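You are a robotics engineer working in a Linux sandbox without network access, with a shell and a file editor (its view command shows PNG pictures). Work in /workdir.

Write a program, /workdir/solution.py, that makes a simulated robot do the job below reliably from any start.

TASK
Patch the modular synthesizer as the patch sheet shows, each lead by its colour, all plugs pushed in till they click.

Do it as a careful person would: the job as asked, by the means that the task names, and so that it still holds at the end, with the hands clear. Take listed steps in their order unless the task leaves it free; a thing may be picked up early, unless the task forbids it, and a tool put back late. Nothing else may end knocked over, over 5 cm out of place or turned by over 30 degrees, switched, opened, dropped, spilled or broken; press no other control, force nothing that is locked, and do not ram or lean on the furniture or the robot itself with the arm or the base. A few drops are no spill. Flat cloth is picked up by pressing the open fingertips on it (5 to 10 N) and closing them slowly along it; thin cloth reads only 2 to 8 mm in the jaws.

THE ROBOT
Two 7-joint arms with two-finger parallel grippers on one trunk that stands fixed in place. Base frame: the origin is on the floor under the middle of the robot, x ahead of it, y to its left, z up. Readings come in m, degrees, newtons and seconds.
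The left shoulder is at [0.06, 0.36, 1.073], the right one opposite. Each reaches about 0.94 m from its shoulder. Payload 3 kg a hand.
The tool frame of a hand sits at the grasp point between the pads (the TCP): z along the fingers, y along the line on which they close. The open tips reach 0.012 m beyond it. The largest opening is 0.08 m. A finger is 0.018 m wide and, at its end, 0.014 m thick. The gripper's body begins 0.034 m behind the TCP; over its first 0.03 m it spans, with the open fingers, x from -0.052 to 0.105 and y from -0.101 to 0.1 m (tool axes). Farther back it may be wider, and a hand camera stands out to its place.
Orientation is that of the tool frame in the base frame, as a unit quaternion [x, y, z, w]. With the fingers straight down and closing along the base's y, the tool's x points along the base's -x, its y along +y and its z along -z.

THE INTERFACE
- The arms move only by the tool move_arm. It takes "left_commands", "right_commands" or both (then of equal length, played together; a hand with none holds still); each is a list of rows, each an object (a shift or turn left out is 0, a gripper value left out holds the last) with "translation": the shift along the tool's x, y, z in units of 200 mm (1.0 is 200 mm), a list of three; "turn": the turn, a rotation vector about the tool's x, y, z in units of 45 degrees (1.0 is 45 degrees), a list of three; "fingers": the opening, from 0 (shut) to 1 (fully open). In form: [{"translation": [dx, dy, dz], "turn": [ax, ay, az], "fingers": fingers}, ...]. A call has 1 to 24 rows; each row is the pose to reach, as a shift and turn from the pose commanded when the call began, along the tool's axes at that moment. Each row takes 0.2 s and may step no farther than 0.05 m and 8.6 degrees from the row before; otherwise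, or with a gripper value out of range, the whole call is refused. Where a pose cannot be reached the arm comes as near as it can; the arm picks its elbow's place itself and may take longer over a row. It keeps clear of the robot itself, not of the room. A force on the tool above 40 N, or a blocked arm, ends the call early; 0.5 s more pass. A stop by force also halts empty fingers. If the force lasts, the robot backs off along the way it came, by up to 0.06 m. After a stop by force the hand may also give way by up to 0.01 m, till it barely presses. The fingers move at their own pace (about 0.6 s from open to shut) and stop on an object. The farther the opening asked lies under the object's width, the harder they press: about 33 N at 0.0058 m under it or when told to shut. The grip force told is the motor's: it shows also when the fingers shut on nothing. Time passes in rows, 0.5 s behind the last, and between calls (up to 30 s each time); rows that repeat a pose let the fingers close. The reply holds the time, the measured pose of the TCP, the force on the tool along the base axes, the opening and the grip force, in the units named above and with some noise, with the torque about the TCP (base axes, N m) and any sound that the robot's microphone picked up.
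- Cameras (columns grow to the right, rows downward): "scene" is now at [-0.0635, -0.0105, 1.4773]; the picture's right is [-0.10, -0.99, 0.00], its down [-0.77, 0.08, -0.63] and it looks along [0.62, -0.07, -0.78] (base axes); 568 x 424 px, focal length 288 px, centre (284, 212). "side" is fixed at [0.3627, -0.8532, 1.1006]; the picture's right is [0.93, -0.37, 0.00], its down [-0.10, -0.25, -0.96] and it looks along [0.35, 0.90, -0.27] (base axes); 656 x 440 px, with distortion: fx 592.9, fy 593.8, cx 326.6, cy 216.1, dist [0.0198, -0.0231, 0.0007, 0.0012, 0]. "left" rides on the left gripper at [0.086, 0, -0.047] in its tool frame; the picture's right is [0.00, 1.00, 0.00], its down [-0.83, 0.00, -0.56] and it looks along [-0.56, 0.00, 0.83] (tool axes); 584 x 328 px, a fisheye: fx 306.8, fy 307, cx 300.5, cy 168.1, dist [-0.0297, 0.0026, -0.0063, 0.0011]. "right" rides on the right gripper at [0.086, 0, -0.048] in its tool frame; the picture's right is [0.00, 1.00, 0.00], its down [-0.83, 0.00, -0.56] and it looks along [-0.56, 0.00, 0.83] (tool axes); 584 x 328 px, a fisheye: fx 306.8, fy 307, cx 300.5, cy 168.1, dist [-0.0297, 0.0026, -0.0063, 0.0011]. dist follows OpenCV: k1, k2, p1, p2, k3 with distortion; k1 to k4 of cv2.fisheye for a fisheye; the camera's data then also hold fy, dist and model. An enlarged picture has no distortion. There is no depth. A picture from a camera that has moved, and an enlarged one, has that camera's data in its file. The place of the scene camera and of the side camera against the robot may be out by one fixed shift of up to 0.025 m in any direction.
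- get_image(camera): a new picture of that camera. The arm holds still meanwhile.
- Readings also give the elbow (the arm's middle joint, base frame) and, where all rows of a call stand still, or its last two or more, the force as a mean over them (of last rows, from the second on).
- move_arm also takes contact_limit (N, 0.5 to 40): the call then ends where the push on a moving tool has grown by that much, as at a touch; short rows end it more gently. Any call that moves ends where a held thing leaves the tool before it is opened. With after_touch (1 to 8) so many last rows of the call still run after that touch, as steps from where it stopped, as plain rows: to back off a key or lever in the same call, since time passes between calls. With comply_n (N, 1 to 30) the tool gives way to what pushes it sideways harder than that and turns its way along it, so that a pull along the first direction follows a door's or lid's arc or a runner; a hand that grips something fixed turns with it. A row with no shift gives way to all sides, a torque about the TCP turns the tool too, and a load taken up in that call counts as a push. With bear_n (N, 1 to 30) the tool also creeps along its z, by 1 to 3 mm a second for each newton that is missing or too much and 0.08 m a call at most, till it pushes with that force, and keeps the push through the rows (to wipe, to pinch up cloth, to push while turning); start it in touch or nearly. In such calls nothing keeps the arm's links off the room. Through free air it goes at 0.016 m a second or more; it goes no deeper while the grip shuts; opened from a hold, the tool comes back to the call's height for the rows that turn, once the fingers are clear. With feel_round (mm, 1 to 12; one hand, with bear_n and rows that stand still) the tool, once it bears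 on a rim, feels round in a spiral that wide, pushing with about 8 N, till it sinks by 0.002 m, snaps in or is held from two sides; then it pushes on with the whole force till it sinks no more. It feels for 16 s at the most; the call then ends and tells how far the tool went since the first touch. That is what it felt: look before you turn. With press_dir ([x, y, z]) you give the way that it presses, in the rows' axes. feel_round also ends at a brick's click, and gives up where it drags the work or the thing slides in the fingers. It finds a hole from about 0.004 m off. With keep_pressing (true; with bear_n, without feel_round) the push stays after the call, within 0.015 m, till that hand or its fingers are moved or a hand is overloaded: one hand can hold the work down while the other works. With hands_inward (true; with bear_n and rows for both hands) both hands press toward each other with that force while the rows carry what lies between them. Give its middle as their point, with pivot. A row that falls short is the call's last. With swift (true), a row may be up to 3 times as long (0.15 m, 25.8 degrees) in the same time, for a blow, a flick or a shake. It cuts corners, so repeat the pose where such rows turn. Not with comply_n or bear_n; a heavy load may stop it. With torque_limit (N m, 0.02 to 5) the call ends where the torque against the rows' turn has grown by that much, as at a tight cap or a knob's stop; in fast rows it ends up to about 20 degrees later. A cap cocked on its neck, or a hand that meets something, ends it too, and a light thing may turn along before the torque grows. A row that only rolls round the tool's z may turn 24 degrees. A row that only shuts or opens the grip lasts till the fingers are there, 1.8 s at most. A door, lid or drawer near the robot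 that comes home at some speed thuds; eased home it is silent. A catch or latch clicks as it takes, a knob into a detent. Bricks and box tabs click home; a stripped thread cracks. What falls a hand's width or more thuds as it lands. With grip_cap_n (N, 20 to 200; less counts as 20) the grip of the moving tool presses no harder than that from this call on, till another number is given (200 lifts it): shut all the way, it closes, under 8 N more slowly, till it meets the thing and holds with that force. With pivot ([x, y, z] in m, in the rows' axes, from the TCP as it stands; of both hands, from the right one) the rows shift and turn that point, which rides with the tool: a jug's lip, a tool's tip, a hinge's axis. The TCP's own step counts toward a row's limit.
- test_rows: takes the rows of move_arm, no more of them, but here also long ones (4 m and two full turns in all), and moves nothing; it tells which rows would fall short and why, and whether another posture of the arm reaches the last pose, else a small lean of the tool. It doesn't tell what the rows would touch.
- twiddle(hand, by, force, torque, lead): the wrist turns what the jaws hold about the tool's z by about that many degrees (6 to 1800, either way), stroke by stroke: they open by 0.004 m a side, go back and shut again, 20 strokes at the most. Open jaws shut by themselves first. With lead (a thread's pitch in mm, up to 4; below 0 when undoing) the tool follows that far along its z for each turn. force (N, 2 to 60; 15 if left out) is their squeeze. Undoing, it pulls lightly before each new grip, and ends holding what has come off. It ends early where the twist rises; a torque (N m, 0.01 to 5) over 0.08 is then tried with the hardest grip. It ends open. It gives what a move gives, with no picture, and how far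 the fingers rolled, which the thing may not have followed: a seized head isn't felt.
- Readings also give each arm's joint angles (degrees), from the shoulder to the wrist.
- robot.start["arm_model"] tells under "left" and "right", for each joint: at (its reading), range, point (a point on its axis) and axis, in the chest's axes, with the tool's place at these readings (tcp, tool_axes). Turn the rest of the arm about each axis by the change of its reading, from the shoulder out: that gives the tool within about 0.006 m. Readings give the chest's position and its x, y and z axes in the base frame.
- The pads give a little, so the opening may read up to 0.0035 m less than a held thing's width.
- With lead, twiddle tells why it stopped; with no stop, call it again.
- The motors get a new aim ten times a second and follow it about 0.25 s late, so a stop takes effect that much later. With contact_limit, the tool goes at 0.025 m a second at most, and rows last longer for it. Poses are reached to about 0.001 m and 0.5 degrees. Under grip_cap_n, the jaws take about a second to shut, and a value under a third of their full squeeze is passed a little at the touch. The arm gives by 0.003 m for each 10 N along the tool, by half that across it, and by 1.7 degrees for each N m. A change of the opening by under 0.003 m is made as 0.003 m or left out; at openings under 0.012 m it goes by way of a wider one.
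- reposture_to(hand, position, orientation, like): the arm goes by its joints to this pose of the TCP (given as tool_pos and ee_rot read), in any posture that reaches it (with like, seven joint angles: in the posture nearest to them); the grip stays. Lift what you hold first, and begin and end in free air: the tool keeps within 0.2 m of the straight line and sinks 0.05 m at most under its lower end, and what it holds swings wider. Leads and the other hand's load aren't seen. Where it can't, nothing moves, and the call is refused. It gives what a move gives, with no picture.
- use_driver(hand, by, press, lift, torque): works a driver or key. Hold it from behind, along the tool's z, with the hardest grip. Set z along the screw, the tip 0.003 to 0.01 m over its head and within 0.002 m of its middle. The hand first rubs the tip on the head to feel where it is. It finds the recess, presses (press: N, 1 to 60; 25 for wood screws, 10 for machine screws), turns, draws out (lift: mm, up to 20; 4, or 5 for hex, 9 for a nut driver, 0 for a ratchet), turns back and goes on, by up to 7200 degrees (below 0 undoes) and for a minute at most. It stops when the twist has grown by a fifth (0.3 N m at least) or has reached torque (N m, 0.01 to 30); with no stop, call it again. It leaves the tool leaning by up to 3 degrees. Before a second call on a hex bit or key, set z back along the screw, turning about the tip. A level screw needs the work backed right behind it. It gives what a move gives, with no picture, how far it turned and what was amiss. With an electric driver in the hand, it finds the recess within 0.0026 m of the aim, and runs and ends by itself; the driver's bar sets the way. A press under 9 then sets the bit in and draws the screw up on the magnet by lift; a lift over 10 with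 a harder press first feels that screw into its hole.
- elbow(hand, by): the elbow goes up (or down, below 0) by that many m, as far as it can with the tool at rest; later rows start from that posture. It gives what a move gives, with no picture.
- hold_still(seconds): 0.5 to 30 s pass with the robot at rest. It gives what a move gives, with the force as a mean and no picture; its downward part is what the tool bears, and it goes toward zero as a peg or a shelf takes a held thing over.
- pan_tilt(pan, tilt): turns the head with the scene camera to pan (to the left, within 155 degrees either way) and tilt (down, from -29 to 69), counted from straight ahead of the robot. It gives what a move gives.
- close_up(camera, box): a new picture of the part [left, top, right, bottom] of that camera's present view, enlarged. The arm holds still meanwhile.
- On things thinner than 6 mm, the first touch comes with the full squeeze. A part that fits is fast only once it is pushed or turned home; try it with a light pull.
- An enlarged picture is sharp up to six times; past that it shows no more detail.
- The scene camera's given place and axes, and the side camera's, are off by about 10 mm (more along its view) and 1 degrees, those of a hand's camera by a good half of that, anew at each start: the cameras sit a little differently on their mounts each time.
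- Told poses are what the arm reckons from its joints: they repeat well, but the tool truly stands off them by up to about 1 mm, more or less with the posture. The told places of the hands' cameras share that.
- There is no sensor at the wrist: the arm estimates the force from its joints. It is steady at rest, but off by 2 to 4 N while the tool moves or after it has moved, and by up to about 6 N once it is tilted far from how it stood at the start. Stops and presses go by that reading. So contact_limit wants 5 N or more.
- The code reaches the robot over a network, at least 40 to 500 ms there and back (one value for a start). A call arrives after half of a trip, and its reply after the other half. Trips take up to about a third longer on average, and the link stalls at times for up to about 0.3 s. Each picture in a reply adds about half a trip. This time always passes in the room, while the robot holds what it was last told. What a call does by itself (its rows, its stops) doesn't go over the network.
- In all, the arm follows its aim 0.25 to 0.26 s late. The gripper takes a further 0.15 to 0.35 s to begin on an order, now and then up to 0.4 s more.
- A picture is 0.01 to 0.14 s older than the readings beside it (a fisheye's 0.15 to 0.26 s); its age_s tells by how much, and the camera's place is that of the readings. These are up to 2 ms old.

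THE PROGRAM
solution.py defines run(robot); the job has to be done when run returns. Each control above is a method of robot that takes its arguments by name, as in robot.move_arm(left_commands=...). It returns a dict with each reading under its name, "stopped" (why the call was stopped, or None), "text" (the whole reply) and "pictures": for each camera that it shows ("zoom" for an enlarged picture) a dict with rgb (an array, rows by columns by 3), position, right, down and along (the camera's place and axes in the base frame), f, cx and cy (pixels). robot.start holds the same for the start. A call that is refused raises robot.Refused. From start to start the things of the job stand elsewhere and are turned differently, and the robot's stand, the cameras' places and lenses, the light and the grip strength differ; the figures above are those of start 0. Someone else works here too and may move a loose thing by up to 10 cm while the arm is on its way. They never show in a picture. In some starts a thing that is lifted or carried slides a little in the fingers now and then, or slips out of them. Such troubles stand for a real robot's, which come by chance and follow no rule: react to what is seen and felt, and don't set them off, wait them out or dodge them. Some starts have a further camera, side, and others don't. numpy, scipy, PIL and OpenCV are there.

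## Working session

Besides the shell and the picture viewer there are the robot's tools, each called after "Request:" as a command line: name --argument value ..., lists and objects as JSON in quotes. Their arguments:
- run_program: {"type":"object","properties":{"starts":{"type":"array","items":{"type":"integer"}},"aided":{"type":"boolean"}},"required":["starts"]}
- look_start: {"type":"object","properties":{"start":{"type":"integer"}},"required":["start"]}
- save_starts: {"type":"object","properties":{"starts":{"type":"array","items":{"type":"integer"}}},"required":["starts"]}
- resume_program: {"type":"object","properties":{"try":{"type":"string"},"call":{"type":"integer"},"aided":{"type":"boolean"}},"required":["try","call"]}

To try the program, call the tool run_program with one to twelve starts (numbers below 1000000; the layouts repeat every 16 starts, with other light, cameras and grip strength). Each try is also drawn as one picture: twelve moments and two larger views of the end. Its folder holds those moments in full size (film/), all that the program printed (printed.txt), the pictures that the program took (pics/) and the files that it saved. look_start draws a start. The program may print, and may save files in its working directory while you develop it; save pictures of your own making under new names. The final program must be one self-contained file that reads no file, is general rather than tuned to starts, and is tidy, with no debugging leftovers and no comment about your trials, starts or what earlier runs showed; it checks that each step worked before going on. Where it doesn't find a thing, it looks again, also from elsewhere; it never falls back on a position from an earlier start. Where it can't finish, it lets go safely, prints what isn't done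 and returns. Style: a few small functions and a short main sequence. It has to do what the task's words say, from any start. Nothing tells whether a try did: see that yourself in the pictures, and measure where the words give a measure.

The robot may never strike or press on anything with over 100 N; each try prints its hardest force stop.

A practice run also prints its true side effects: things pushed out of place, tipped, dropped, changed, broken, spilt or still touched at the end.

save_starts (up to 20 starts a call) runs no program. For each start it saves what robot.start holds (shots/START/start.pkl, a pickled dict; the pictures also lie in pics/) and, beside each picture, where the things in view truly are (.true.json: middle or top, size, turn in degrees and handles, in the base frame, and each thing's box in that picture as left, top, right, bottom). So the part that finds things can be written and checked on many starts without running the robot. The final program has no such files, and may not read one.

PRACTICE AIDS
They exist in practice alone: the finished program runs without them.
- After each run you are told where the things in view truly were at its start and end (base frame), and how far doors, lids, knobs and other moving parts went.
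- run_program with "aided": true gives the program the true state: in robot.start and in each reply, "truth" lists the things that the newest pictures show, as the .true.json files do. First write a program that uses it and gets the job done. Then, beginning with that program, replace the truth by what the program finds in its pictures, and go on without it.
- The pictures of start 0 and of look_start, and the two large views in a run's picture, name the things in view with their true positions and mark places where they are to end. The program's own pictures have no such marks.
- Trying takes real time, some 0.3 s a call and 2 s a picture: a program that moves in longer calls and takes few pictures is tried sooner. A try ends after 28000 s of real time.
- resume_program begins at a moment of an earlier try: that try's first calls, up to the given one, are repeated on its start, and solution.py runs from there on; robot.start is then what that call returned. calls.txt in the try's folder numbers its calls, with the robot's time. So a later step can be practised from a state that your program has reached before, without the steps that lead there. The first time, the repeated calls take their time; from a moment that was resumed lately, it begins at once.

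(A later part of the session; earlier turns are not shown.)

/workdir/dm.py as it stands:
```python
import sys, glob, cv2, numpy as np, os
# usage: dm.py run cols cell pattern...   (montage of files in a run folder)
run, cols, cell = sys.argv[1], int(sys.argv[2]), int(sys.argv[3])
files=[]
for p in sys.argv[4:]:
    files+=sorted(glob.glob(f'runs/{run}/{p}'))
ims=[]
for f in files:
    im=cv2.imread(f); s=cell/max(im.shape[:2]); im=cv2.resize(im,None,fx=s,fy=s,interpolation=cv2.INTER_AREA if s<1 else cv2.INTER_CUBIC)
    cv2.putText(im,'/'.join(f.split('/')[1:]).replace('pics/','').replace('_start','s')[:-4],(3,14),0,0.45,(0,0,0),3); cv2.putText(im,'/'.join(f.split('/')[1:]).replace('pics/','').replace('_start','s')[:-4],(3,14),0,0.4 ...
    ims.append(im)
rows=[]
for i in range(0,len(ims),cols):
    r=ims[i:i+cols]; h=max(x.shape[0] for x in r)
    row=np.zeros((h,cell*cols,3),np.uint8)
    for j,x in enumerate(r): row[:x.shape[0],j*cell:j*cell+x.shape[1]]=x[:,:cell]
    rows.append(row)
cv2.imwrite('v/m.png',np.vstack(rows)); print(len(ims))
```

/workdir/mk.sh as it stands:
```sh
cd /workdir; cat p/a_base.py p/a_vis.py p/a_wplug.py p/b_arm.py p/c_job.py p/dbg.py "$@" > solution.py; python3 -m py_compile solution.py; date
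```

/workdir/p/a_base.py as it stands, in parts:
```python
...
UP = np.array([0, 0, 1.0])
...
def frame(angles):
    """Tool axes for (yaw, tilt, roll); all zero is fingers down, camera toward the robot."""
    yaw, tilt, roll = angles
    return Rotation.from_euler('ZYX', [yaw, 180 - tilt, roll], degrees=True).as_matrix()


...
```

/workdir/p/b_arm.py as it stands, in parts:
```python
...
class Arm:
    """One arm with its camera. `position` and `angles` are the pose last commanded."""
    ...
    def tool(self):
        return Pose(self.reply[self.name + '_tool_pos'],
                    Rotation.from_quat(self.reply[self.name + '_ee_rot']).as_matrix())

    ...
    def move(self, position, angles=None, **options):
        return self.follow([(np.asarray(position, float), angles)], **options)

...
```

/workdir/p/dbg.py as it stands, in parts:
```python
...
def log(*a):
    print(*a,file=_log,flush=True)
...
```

```bash
cd /workdir && grep -B8 -A3 '^push' runs/011_start3/log.txt | cut -c1-200; echo; grep -B22 -A3 '^push' runs/011_start5/log.txt | cut -c1-200; python3 dm.py 011_start3 4 400 'd012*' 'd013*' 'pics/1[3-9]?_*.png'; cp v/m.png v/m1.png;  python3 dm.py 011_start5 4 400 'd008*' 'd009*' 'pics/09[89]_*.png' 'pics/1??_*.png'; python3 -c "
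import cv2,numpy as np
cv2.imwrite('v/m.png',np.vstack([cv2.imread('v/m1.png'),cv2.imread('v/m.png')]))"
```

```text
show 11 held 0.27 [ 9.231 -0.014 18.229] 22.555 [14.601 -0.129 31.157]
    ok  right t=129.0 at [0.7507, -0.1954, 0.8284] F [1.4, 1.4, -0.1] w 0.0105 q [4, 41, 8, 103, -36, 16, 44] el [0.33, -0.33, 1.26]  [-2.0, 23.0, 0.0]
    ok  right t=130.0 at [0.7507, -0.1955, 0.8295] F [0.3, 1.5, -0.4] w 0.0105 q [4, 41, 8, 103, -36, 16, 44] el [0.33, -0.33, 1.26]  [-2.0, 23.0, 0.0]
    ok  right t=131.0 at [0.7507, -0.1945, 0.8293] F [-0.3, 0.9, -0.3] w 0.0105 q [4, 41, 8, 103, -36, 17, 44] el [0.33, -0.33, 1.26]  [-2.0, 23.0, 0.0]
    ok  right t=132.0 at [0.7507, -0.1954, 0.8308] F [0.2, 0.1, -1.5] w 0.0105 q [4, 41, 8, 103, -36, 17, 44] el [0.33, -0.33, 1.26]  [-2.0, 23.0, 0.0]
    ok  right t=133.2 at [0.7517, -0.1952, 0.8246] F [1.6, 0.4, 5.0] w 0.0105 q [5, 42, 8, 103, -36, 16, 44] el [0.33, -0.33, 1.25]  [-2.0, 23.0, 0.0]
poke 0 -3 depth 2.8 [ 0.0586 -2.0251 -2.8333]
    ok  right t=134.9 at [0.752, -0.1949, 0.8137] F [-1.8, -0.7, 12.4] w 0.0105 q [5, 43, 7, 102, -36, 15, 45] el [0.33, -0.33, 1.25] ['heard: snap'] [-2.0, 23.0, 0.0]
push True depth 13.7
    ok  right t=135.7 at [0.752, -0.195, 0.8137] F [3.8, 1.1, 2.0] w 0.0105 q [5, 43, 7, 102, -36, 15, 45] el [0.33, -0.32, 1.25]  [-2.0, 23.0, 0.0]
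seated [-0.2651 -1.8021  0.2661] [3.8, 1.1, 2.0]
    ok  right t=136.9 at [0.7507, -0.1949, 0.8137] F [-0.2, -0.5, 1.5] w 0.0185 q [6, 43, 7, 102, -36, 15, 45] el [0.33, -0.32, 1.25]  [-2.0, 23.0, 0.0]

jack MAIN IN ['VCA OUT', 'MAIN IN', 'MAIN PHONES'] [ 0.1486 -0.2349 -0.3539] [[0.09, 0.02], [-0.04, -0.02], [-0.03, 0.02]]
show 5 held 0.345 [ 8.843 -0.47  19.331] 23.006 [14.315 -0.542 32.217]
    ok  right t=89.8 at [0.7845, -0.1984, 0.8306] F [-0.1, 0.0, 0.8] w 0.0103 q [4, 45, 8, 97, -22, 16, 21] el [0.34, -0.33, 1.24]  [8.0, 23.0, 0.0]
    ok  right t=91.0 at [0.7846, -0.1985, 0.8278] F [-2.7, -0.8, 7.4] w 0.0103 q [5, 45, 8, 97, -22, 16, 21] el [0.34, -0.33, 1.24]  [8.0, 23.0, 0.0]
poke 0 0 depth 0.9 [ 0.3388  0.2927 -0.8789]
    ok  right t=91.9 at [0.7844, -0.1981, 0.8411] F [0.1, -1.3, -0.1] w 0.0103 q [4, 44, 8, 97, -22, 17, 21] el [0.34, -0.33, 1.24]  [8.0, 23.0, 0.0]
show 6 held 0.339 [ 8.605 -0.5   19.067] 23.072 [14.091 -0.56  31.947]
    ok  right t=93.0 at [0.7854, -0.1971, 0.8312] F [-0.2, -1.6, 0.3] w 0.0103 q [5, 45, 8, 97, -22, 16, 21] el [0.34, -0.33, 1.24]  [8.0, 23.0, 0.0]
    ok  right t=93.9 at [0.7861, -0.1984, 0.83] F [-0.4, -0.2, 0.2] w 0.0103 q [5, 45, 8, 97, -22, 16, 21] el [0.34, -0.33, 1.24]  [8.0, 23.0, 0.0]
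    ok  right t=94.9 at [0.7862, -0.1984, 0.83] F [-0.2, 0.0, 0.2] w 0.0103 q [5, 45, 8, 96, -22, 16, 21] el [0.34, -0.33, 1.24]  [8.0, 23.0, 0.0]
    ok  right t=95.8 at [0.785, -0.1983, 0.8308] F [0.7, 0.5, 0.1] w 0.0103 q [5, 45, 8, 97, -22, 16, 21] el [0.34, -0.33, 1.24]  [8.0, 23.0, 0.0]
    ok  right t=97.0 at [0.7852, -0.1984, 0.8283] F [-2.8, -1.1, 9.0] w 0.0103 q [5, 46, 8, 97, -22, 16, 21] el [0.34, -0.33, 1.24]  [8.0, 23.0, 0.0]
poke 0 1.5 depth 0.0 [ 0.3428  1.0676 -0.0432]
    ok  right t=98.0 at [0.7859, -0.1982, 0.8402] F [1.1, -0.8, -0.9] w 0.0103 q [4, 44, 8, 97, -22, 17, 20] el [0.34, -0.33, 1.24]  [8.0, 23.0, 0.0]
show 7 held 0.339 [ 8.719 -0.641 19.114] 22.979 [14.185 -0.724 32.003]
    ok  right t=99.0 at [0.7824, -0.1983, 0.8303] F [0.8, -0.2, -0.4] w 0.0103 q [5, 45, 7, 98, -22, 16, 21] el [0.34, -0.33, 1.24]  [8.0, 23.0, 0.0]
    ok  right t=99.9 at [0.7834, -0.1982, 0.8304] F [0.6, -0.3, -0.5] w 0.0103 q [5, 45, 8, 97, -22, 16, 21] el [0.34, -0.33, 1.24]  [8.0, 23.0, 0.0]
    ok  right t=100.9 at [0.7826, -0.1982, 0.8306] F [0.7, -0.9, -0.1] w 0.0103 q [5, 45, 7, 98, -22, 16, 21] el [0.34, -0.33, 1.24]  [8.0, 23.0, 0.0]
    ok  right t=101.8 at [0.783, -0.1983, 0.8305] F [0.1, -1.0, -0.5] w 0.0103 q [5, 45, 8, 97, -22, 16, 21] el [0.34, -0.33, 1.24]  [8.0, 23.0, 0.0]
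    ok  right t=103.0 at [0.7832, -0.1983, 0.8252] F [0.1, -0.5, 3.9] w 0.0103 q [5, 46, 7, 97, -22, 15, 21] el [0.34, -0.32, 1.24]  [8.0, 23.0, 0.0]
poke 0 -1.5 depth 3.2 [ 0.1326 -1.0323 -3.2302]
    ok  right t=104.8 at [0.7837, -0.1983, 0.8184] F [-6.6, -3.1, 18.1] w 0.0103 q [5, 46, 7, 97, -22, 15, 21] el [0.34, -0.32, 1.23]  [8.0, 23.0, 0.0]
push False depth 10.0
    ok  right t=107.1 at [0.7844, -0.1983, 0.8144] F [-6.9, -2.7, 15.9] w 0.0103 q [4, 47, 8, 96, -24, 15, 23] el [0.35, -0.33, 1.23] ['heard: snap'] [8.0, 23.0, 0.0]
push True depth 14.0
    ok  right t=107.9 at [0.7843, -0.1983, 0.8145] F [4.8, 0.1, 1.4] w 0.0103 q [4, 47, 8, 96, -24, 15, 23] el [0.34, -0.33, 1.23]  [8.0, 23.0, 0.0]
seated [ 0.136  -0.0044  0.0679] [4.8, 0.1, 1.4]
    ok  right t=109.8 at [0.7842, -0.1984, 0.8145] F [0.3, -0.1, 1.6] w 0.0183 q [4, 47, 8, 96, -24, 15, 23] el [0.34, -0.33, 1.23]  [8.0, 23.0, 0.0]
8
7
```

View /workdir/v/m.png

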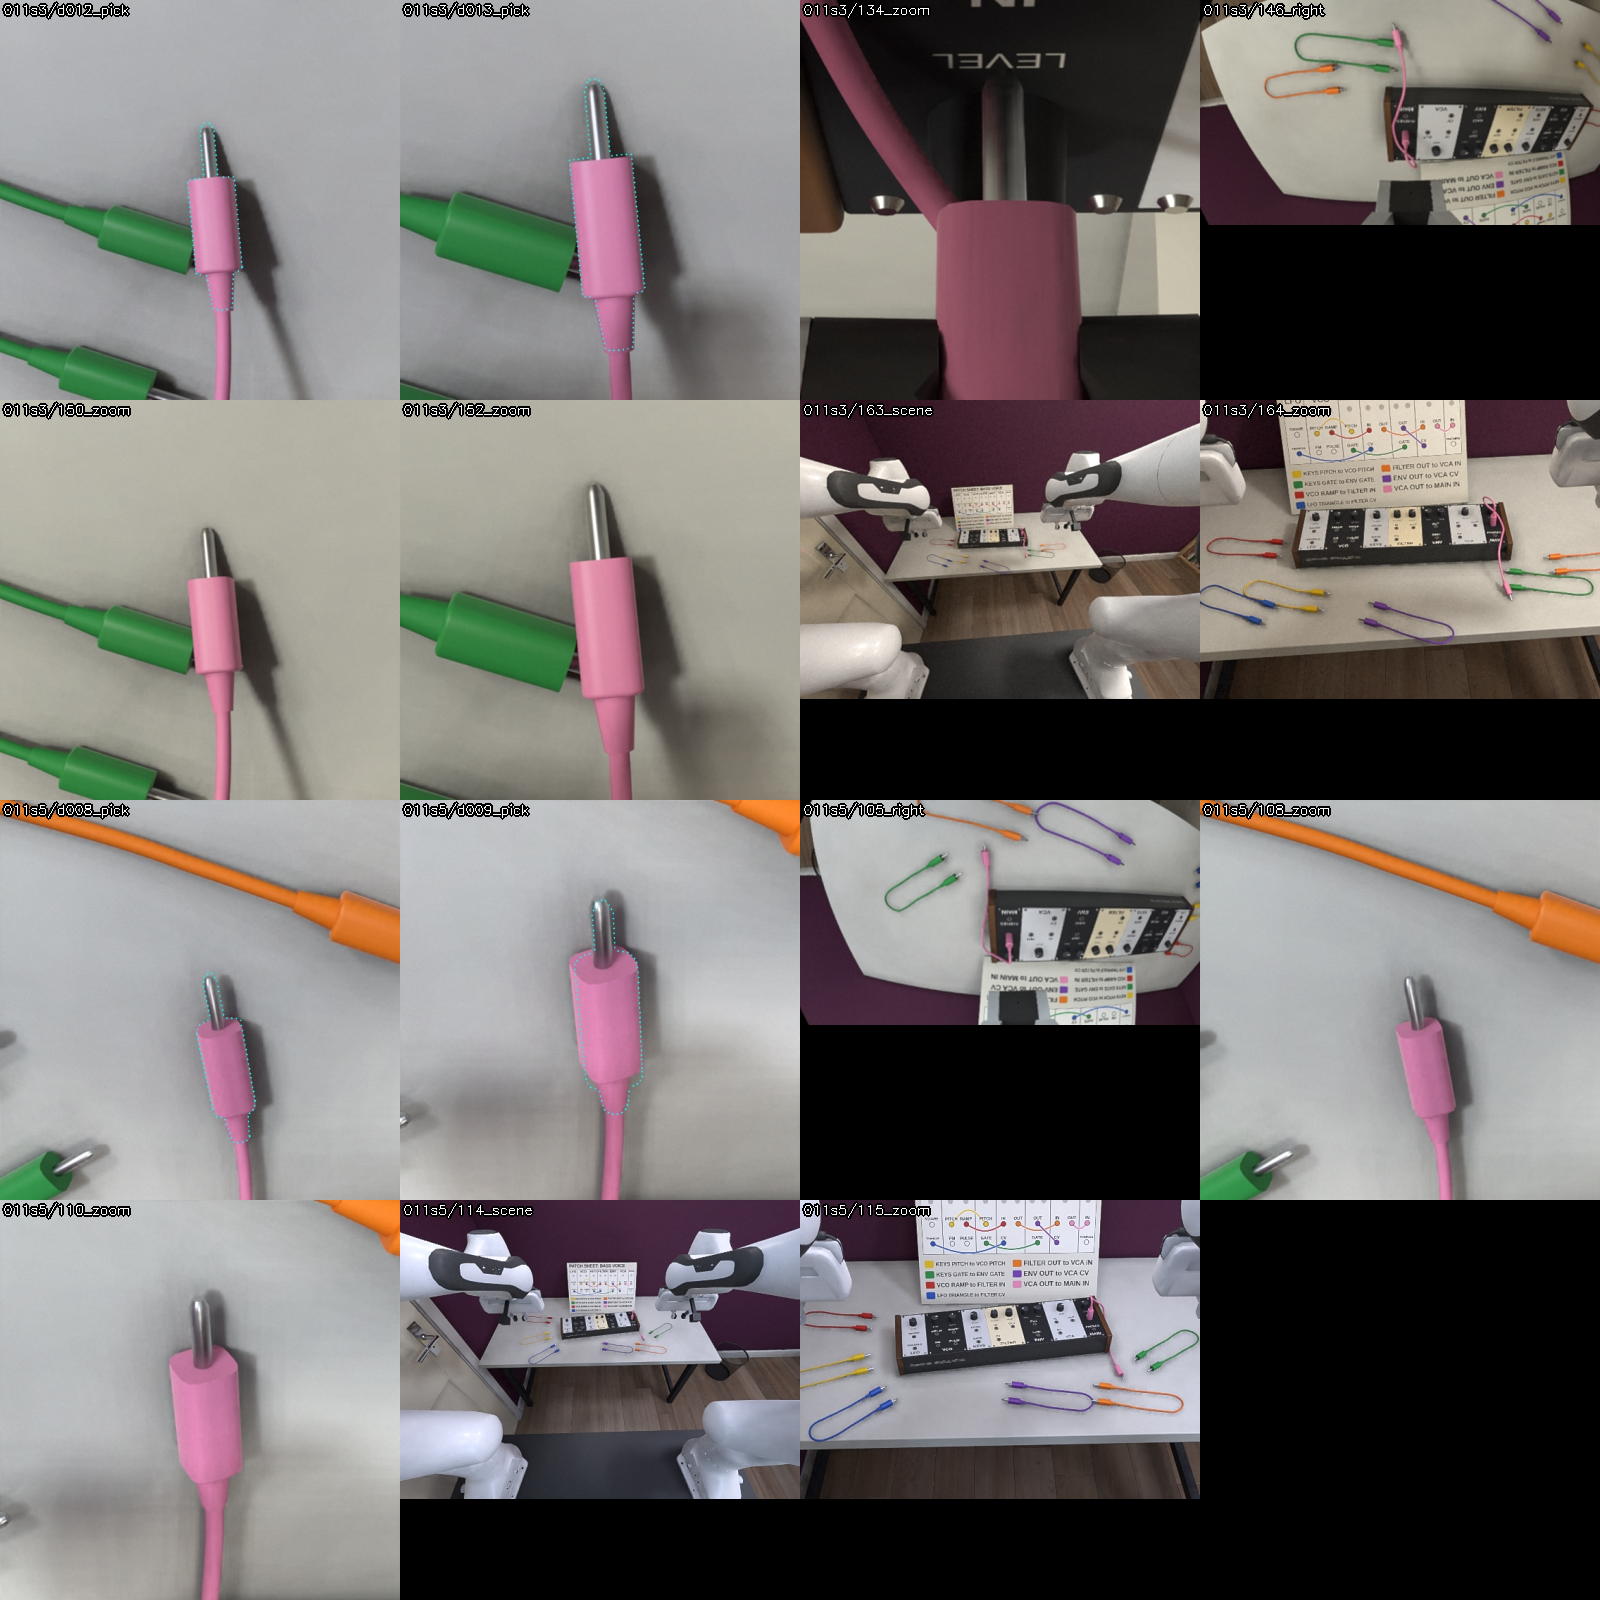

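```bash
cd /workdir && cat > e8.py <<'EOF'

def run(robot):
    h=Arm(robot,'right'); P=np.array([0.75,-0.12,0.93]); A=np.array([0,23,0.])
    h.move(P,A,pause=2)
    def rep(tag): 
        log('#',tag,((h.tool.origin-h.position)*1000).round(1), Rotation.from_matrix(frame(h.angles).T@h.tool.axes).as_rotvec(degrees=True).round(2), round(h.reply['time'],1))
    for i in range(6):
        h.move(P+0.012*UP,give=0.01); rep('up')
        h.move(P,step=0.004,give=0.01); rep('down')
    for i in range(4):
        h.move(P,give=0.01); rep('stay')
    for i in range(5):
        h.move(P+0.012*UP,give=0.01,pause=4); rep('up p')
        h.move(P,step=0.004,give=0.01,pause=4); rep('down p')
    for i in range(6):
        h.move(P-0.001*i*UP,give=0.01); rep('creep')
    for i in range(6):
        h.move(P-0.005*UP+[0.0003*i,0,0],give=0.01); rep('creepx')
    for i in range(6):
        h.move(P+0.012*UP,give=0.01); 
        h.move(P,step=0.004,give=0.01,contact_limit=10); rep('down cl')
    log(h.reply['text'])
EOF
sh mk.sh e8.py
```

```text
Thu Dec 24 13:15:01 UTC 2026
```

Request:
run_program --starts '[0]'

```text
start 0: the program ran to its end; ended at 66 s after 51 calls; force stops 0; side effects: none; picture: runs/012_start0/film.png
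truly, at the start (base frame, m): yellow patch lead middle [0.679, 0.228, 0.743]; yellow plug middle [0.656, 0.135, 0.745], turned -68.0 degrees; yellow plug middle [0.617, 0.155, 0.745], turned -167.0 degrees; green patch lead middle [0.573, -0.277, 0.743]; green plug middle [0.593, -0.183, 0.745], turned 15.0 degrees; green plug middle [0.633, -0.202, 0.745], turned 5.0 degrees; red patch lead middle [0.886, 0.368, 0.743]; red plug middle [0.891, 0.272, 0.745], turned -150.0 degrees; red plug middle [0.847, 0.28, 0.745], turned -150.0 degrees; blue patch lead middle [0.638, 0.398, 0.743]; blue plug middle [0.67, 0.308, 0.745], turned -134.0 degrees; blue plug middle [0.626, 0.303, 0.745], turned -34.0 degrees; orange patch lead middle [0.663, -0.365, 0.743]; orange plug middle [0.606, -0.288, 0.745], turned 62.0 degrees; orange plug middle [0.645, -0.27, 0.745], turned 64.0 degrees; purple patch lead middle [0.635, -0.101, 0.743]
truly, at the end (base frame, m): yellow patch lead middle [0.679, 0.228, 0.743]; yellow plug middle [0.656, 0.135, 0.745], turned -68.0 degrees; yellow plug middle [0.617, 0.155, 0.745], turned -167.0 degrees; green patch lead middle [0.573, -0.277, 0.743]; green plug middle [0.593, -0.183, 0.745], turned 15.0 degrees; green plug middle [0.633, -0.202, 0.745], turned 5.0 degrees; red patch lead middle [0.886, 0.368, 0.743]; red plug middle [0.891, 0.272, 0.745], turned -150.0 degrees; red plug middle [0.847, 0.28, 0.745], turned -150.0 degrees; blue patch lead middle [0.638, 0.398, 0.743]; blue plug middle [0.67, 0.308, 0.745], turned -134.0 degrees; blue plug middle [0.626, 0.303, 0.745], turned -34.0 degrees; orange patch lead middle [0.663, -0.365, 0.743]; orange plug middle [0.606, -0.288, 0.745], turned 62.0 degrees; orange plug middle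 [0.645, -0.27, 0.745], turned 64.0 degrees; purple patch lead middle [0.635, -0.101, 0.743]
```

```bash
cd /workdir && grep -v '^    ' runs/012_start0/log.txt
```

```text
# up [-0.9  0.3 -0.5] [0.05 0.04 0.22] 3.7
# down [-0.4  0.7 -0.4] [0.05 0.04 0.22] 5.2
# up [-0.8  0.1 -0.2] [0.05 0.04 0.22] 6.2
# down [-0.1  0.3  0.2] [0.05 0.04 0.22] 7.6
# up [-0.7  0.5 -0.4] [0.05 0.04 0.22] 8.5
# down [-0.2  0.   0.3] [0.05 0.04 0.22] 10.0
# up [-0.4  0.2 -0.2] [0.05 0.04 0.22] 10.9
# down [0.1 0.4 0.2] [0.05 0.04 0.22] 12.4
# up [-0.1  0.6 -0.2] [0.05 0.04 0.22] 13.3
# down [-0.5 -0.1 -0.1] [0.05 0.04 0.22] 14.8
# up [-0.4  0.2 -0.4] [0.05 0.04 0.22] 15.7
# down [-0.2  0.1  0. ] [0.05 0.04 0.22] 17.2
# stay [-0.2  0.   0.3] [0.05 0.04 0.22] 18.0
# stay [-0.2  0.   0.3] [0.05 0.04 0.22] 18.9
# stay [-0.2  0.   0.3] [0.05 0.04 0.22] 19.8
# stay [-0.2  0.   0.3] [0.05 0.04 0.22] 20.7
# up p [-0.2  0.  -0.6] [0.05 0.04 0.22] 22.4
# down p [-0.1  0.5  0.6] [0.05 0.04 0.22] 24.7
# up p [ 0.2  0.4 -0.3] [0.05 0.04 0.22] 26.4
# down p [-0.3  0.3 -0.1] [0.05 0.04 0.22] 28.7
# up p [-0.2  0.3 -0.1] [0.05 0.04 0.22] 30.4
# down p [0.  0.1 0. ] [0.05 0.04 0.22] 32.7
# up p [ 0.   0.3 -0.2] [0.05 0.04 0.22] 34.4
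# down p [0.1 0.1 0.6] [0.05 0.04 0.22] 36.6
# up p [-0.6  0.4  0.5] [0.05 0.04 0.22] 38.3
# down p [-0.2  0.6 -0.4] [0.05 0.04 0.22] 40.6
# creep [-0.2  0.7 -0.4] [0.05 0.04 0.22] 41.5
# creep [-0.3  0.6 -0.4] [0.05 0.04 0.22] 42.4
# creep [-0.3  0.6  0.7] [0.05 0.04 0.22] 43.3
# creep [-0.2  0.6  0.8] [0.05 0.04 0.22] 44.2
# creep [-0.2  0.6  0.4] [0.05 0.04 0.22] 45.1
# creep [-0.4  0.7  0.3] [0.05 0.04 0.22] 46.0
# creepx [-0.4  0.6  0.3] [0.05 0.04 0.22] 46.8
# creepx [-0.7  0.6  0.3] [0.05 0.04 0.22] 47.7
# creepx [-1.   0.6  0.3] [0.05 0.04 0.22] 48.6
# creepx [-0.2  0.5  0.3] [0.05 0.04 0.22] 49.5
# creepx [-0.5  0.5  0.3] [0.05 0.04 0.22] 50.4
# creepx [-0.8  0.5  0.3] [0.05 0.04 0.22] 51.3
# down cl [-0.4  0.7  0.3] [0.05 0.04 0.22] 53.7
# down cl [-0.2  0.9 -0.4] [0.05 0.04 0.22] 56.1
# down cl [-0.1  0.9  0.3] [0.05 0.04 0.22] 58.5
# down cl [-0.4  0.5  0.3] [0.05 0.04 0.22] 60.8
# down cl [0.  0.6 0.3] [0.05 0.04 0.22] 63.2
# down cl [0.1 0.7 0.5] [0.05 0.04 0.22] 65.6
time: 65.6
left_tool_pos: [0.5096, 0.2265, 1.0315]
left_ee_rot: [0.001, 1.0, 0.0, -0.001]
left_contact_force: [2.4, -1.7, -0.6]
left_moment: [0.01, 0.25, 0.07]
left_width: 0.0801
left_gripper_force: 0.0
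left_joint angles: [10.4, -10.7, 6.0, 136.8, 1.4, 54.0, 15.4]
left_elbow: [0.08, 0.348, 1.3989]
right_tool_pos: [0.7501, -0.1193, 0.9305]
right_ee_rot: [0.002, 0.98, 0.0, 0.199]
right_contact_force: [1.0, 0.0, 0.4]
right_moment: [0.01, 0.23, 0.08]
right_width: 0.0801
right_gripper_force: 0.1
right_joint angles: [16.2, 32.5, 3.6, 100.7, -21.0, 26.5, 36.2]
right_elbow: [0.288, -0.2881, 1.2952]
right joints allow a turn about the tool's z of: [130.0, -270.0]
chest position: [-0.0001, -0.0, 1.073]
chest axes: [[1.0, 0.0, 0.0], [0.0, 1.0, 0.0], [0.0, 0.0, 1.0]]
head pan, tilt: [-6.0, 51.2]
```

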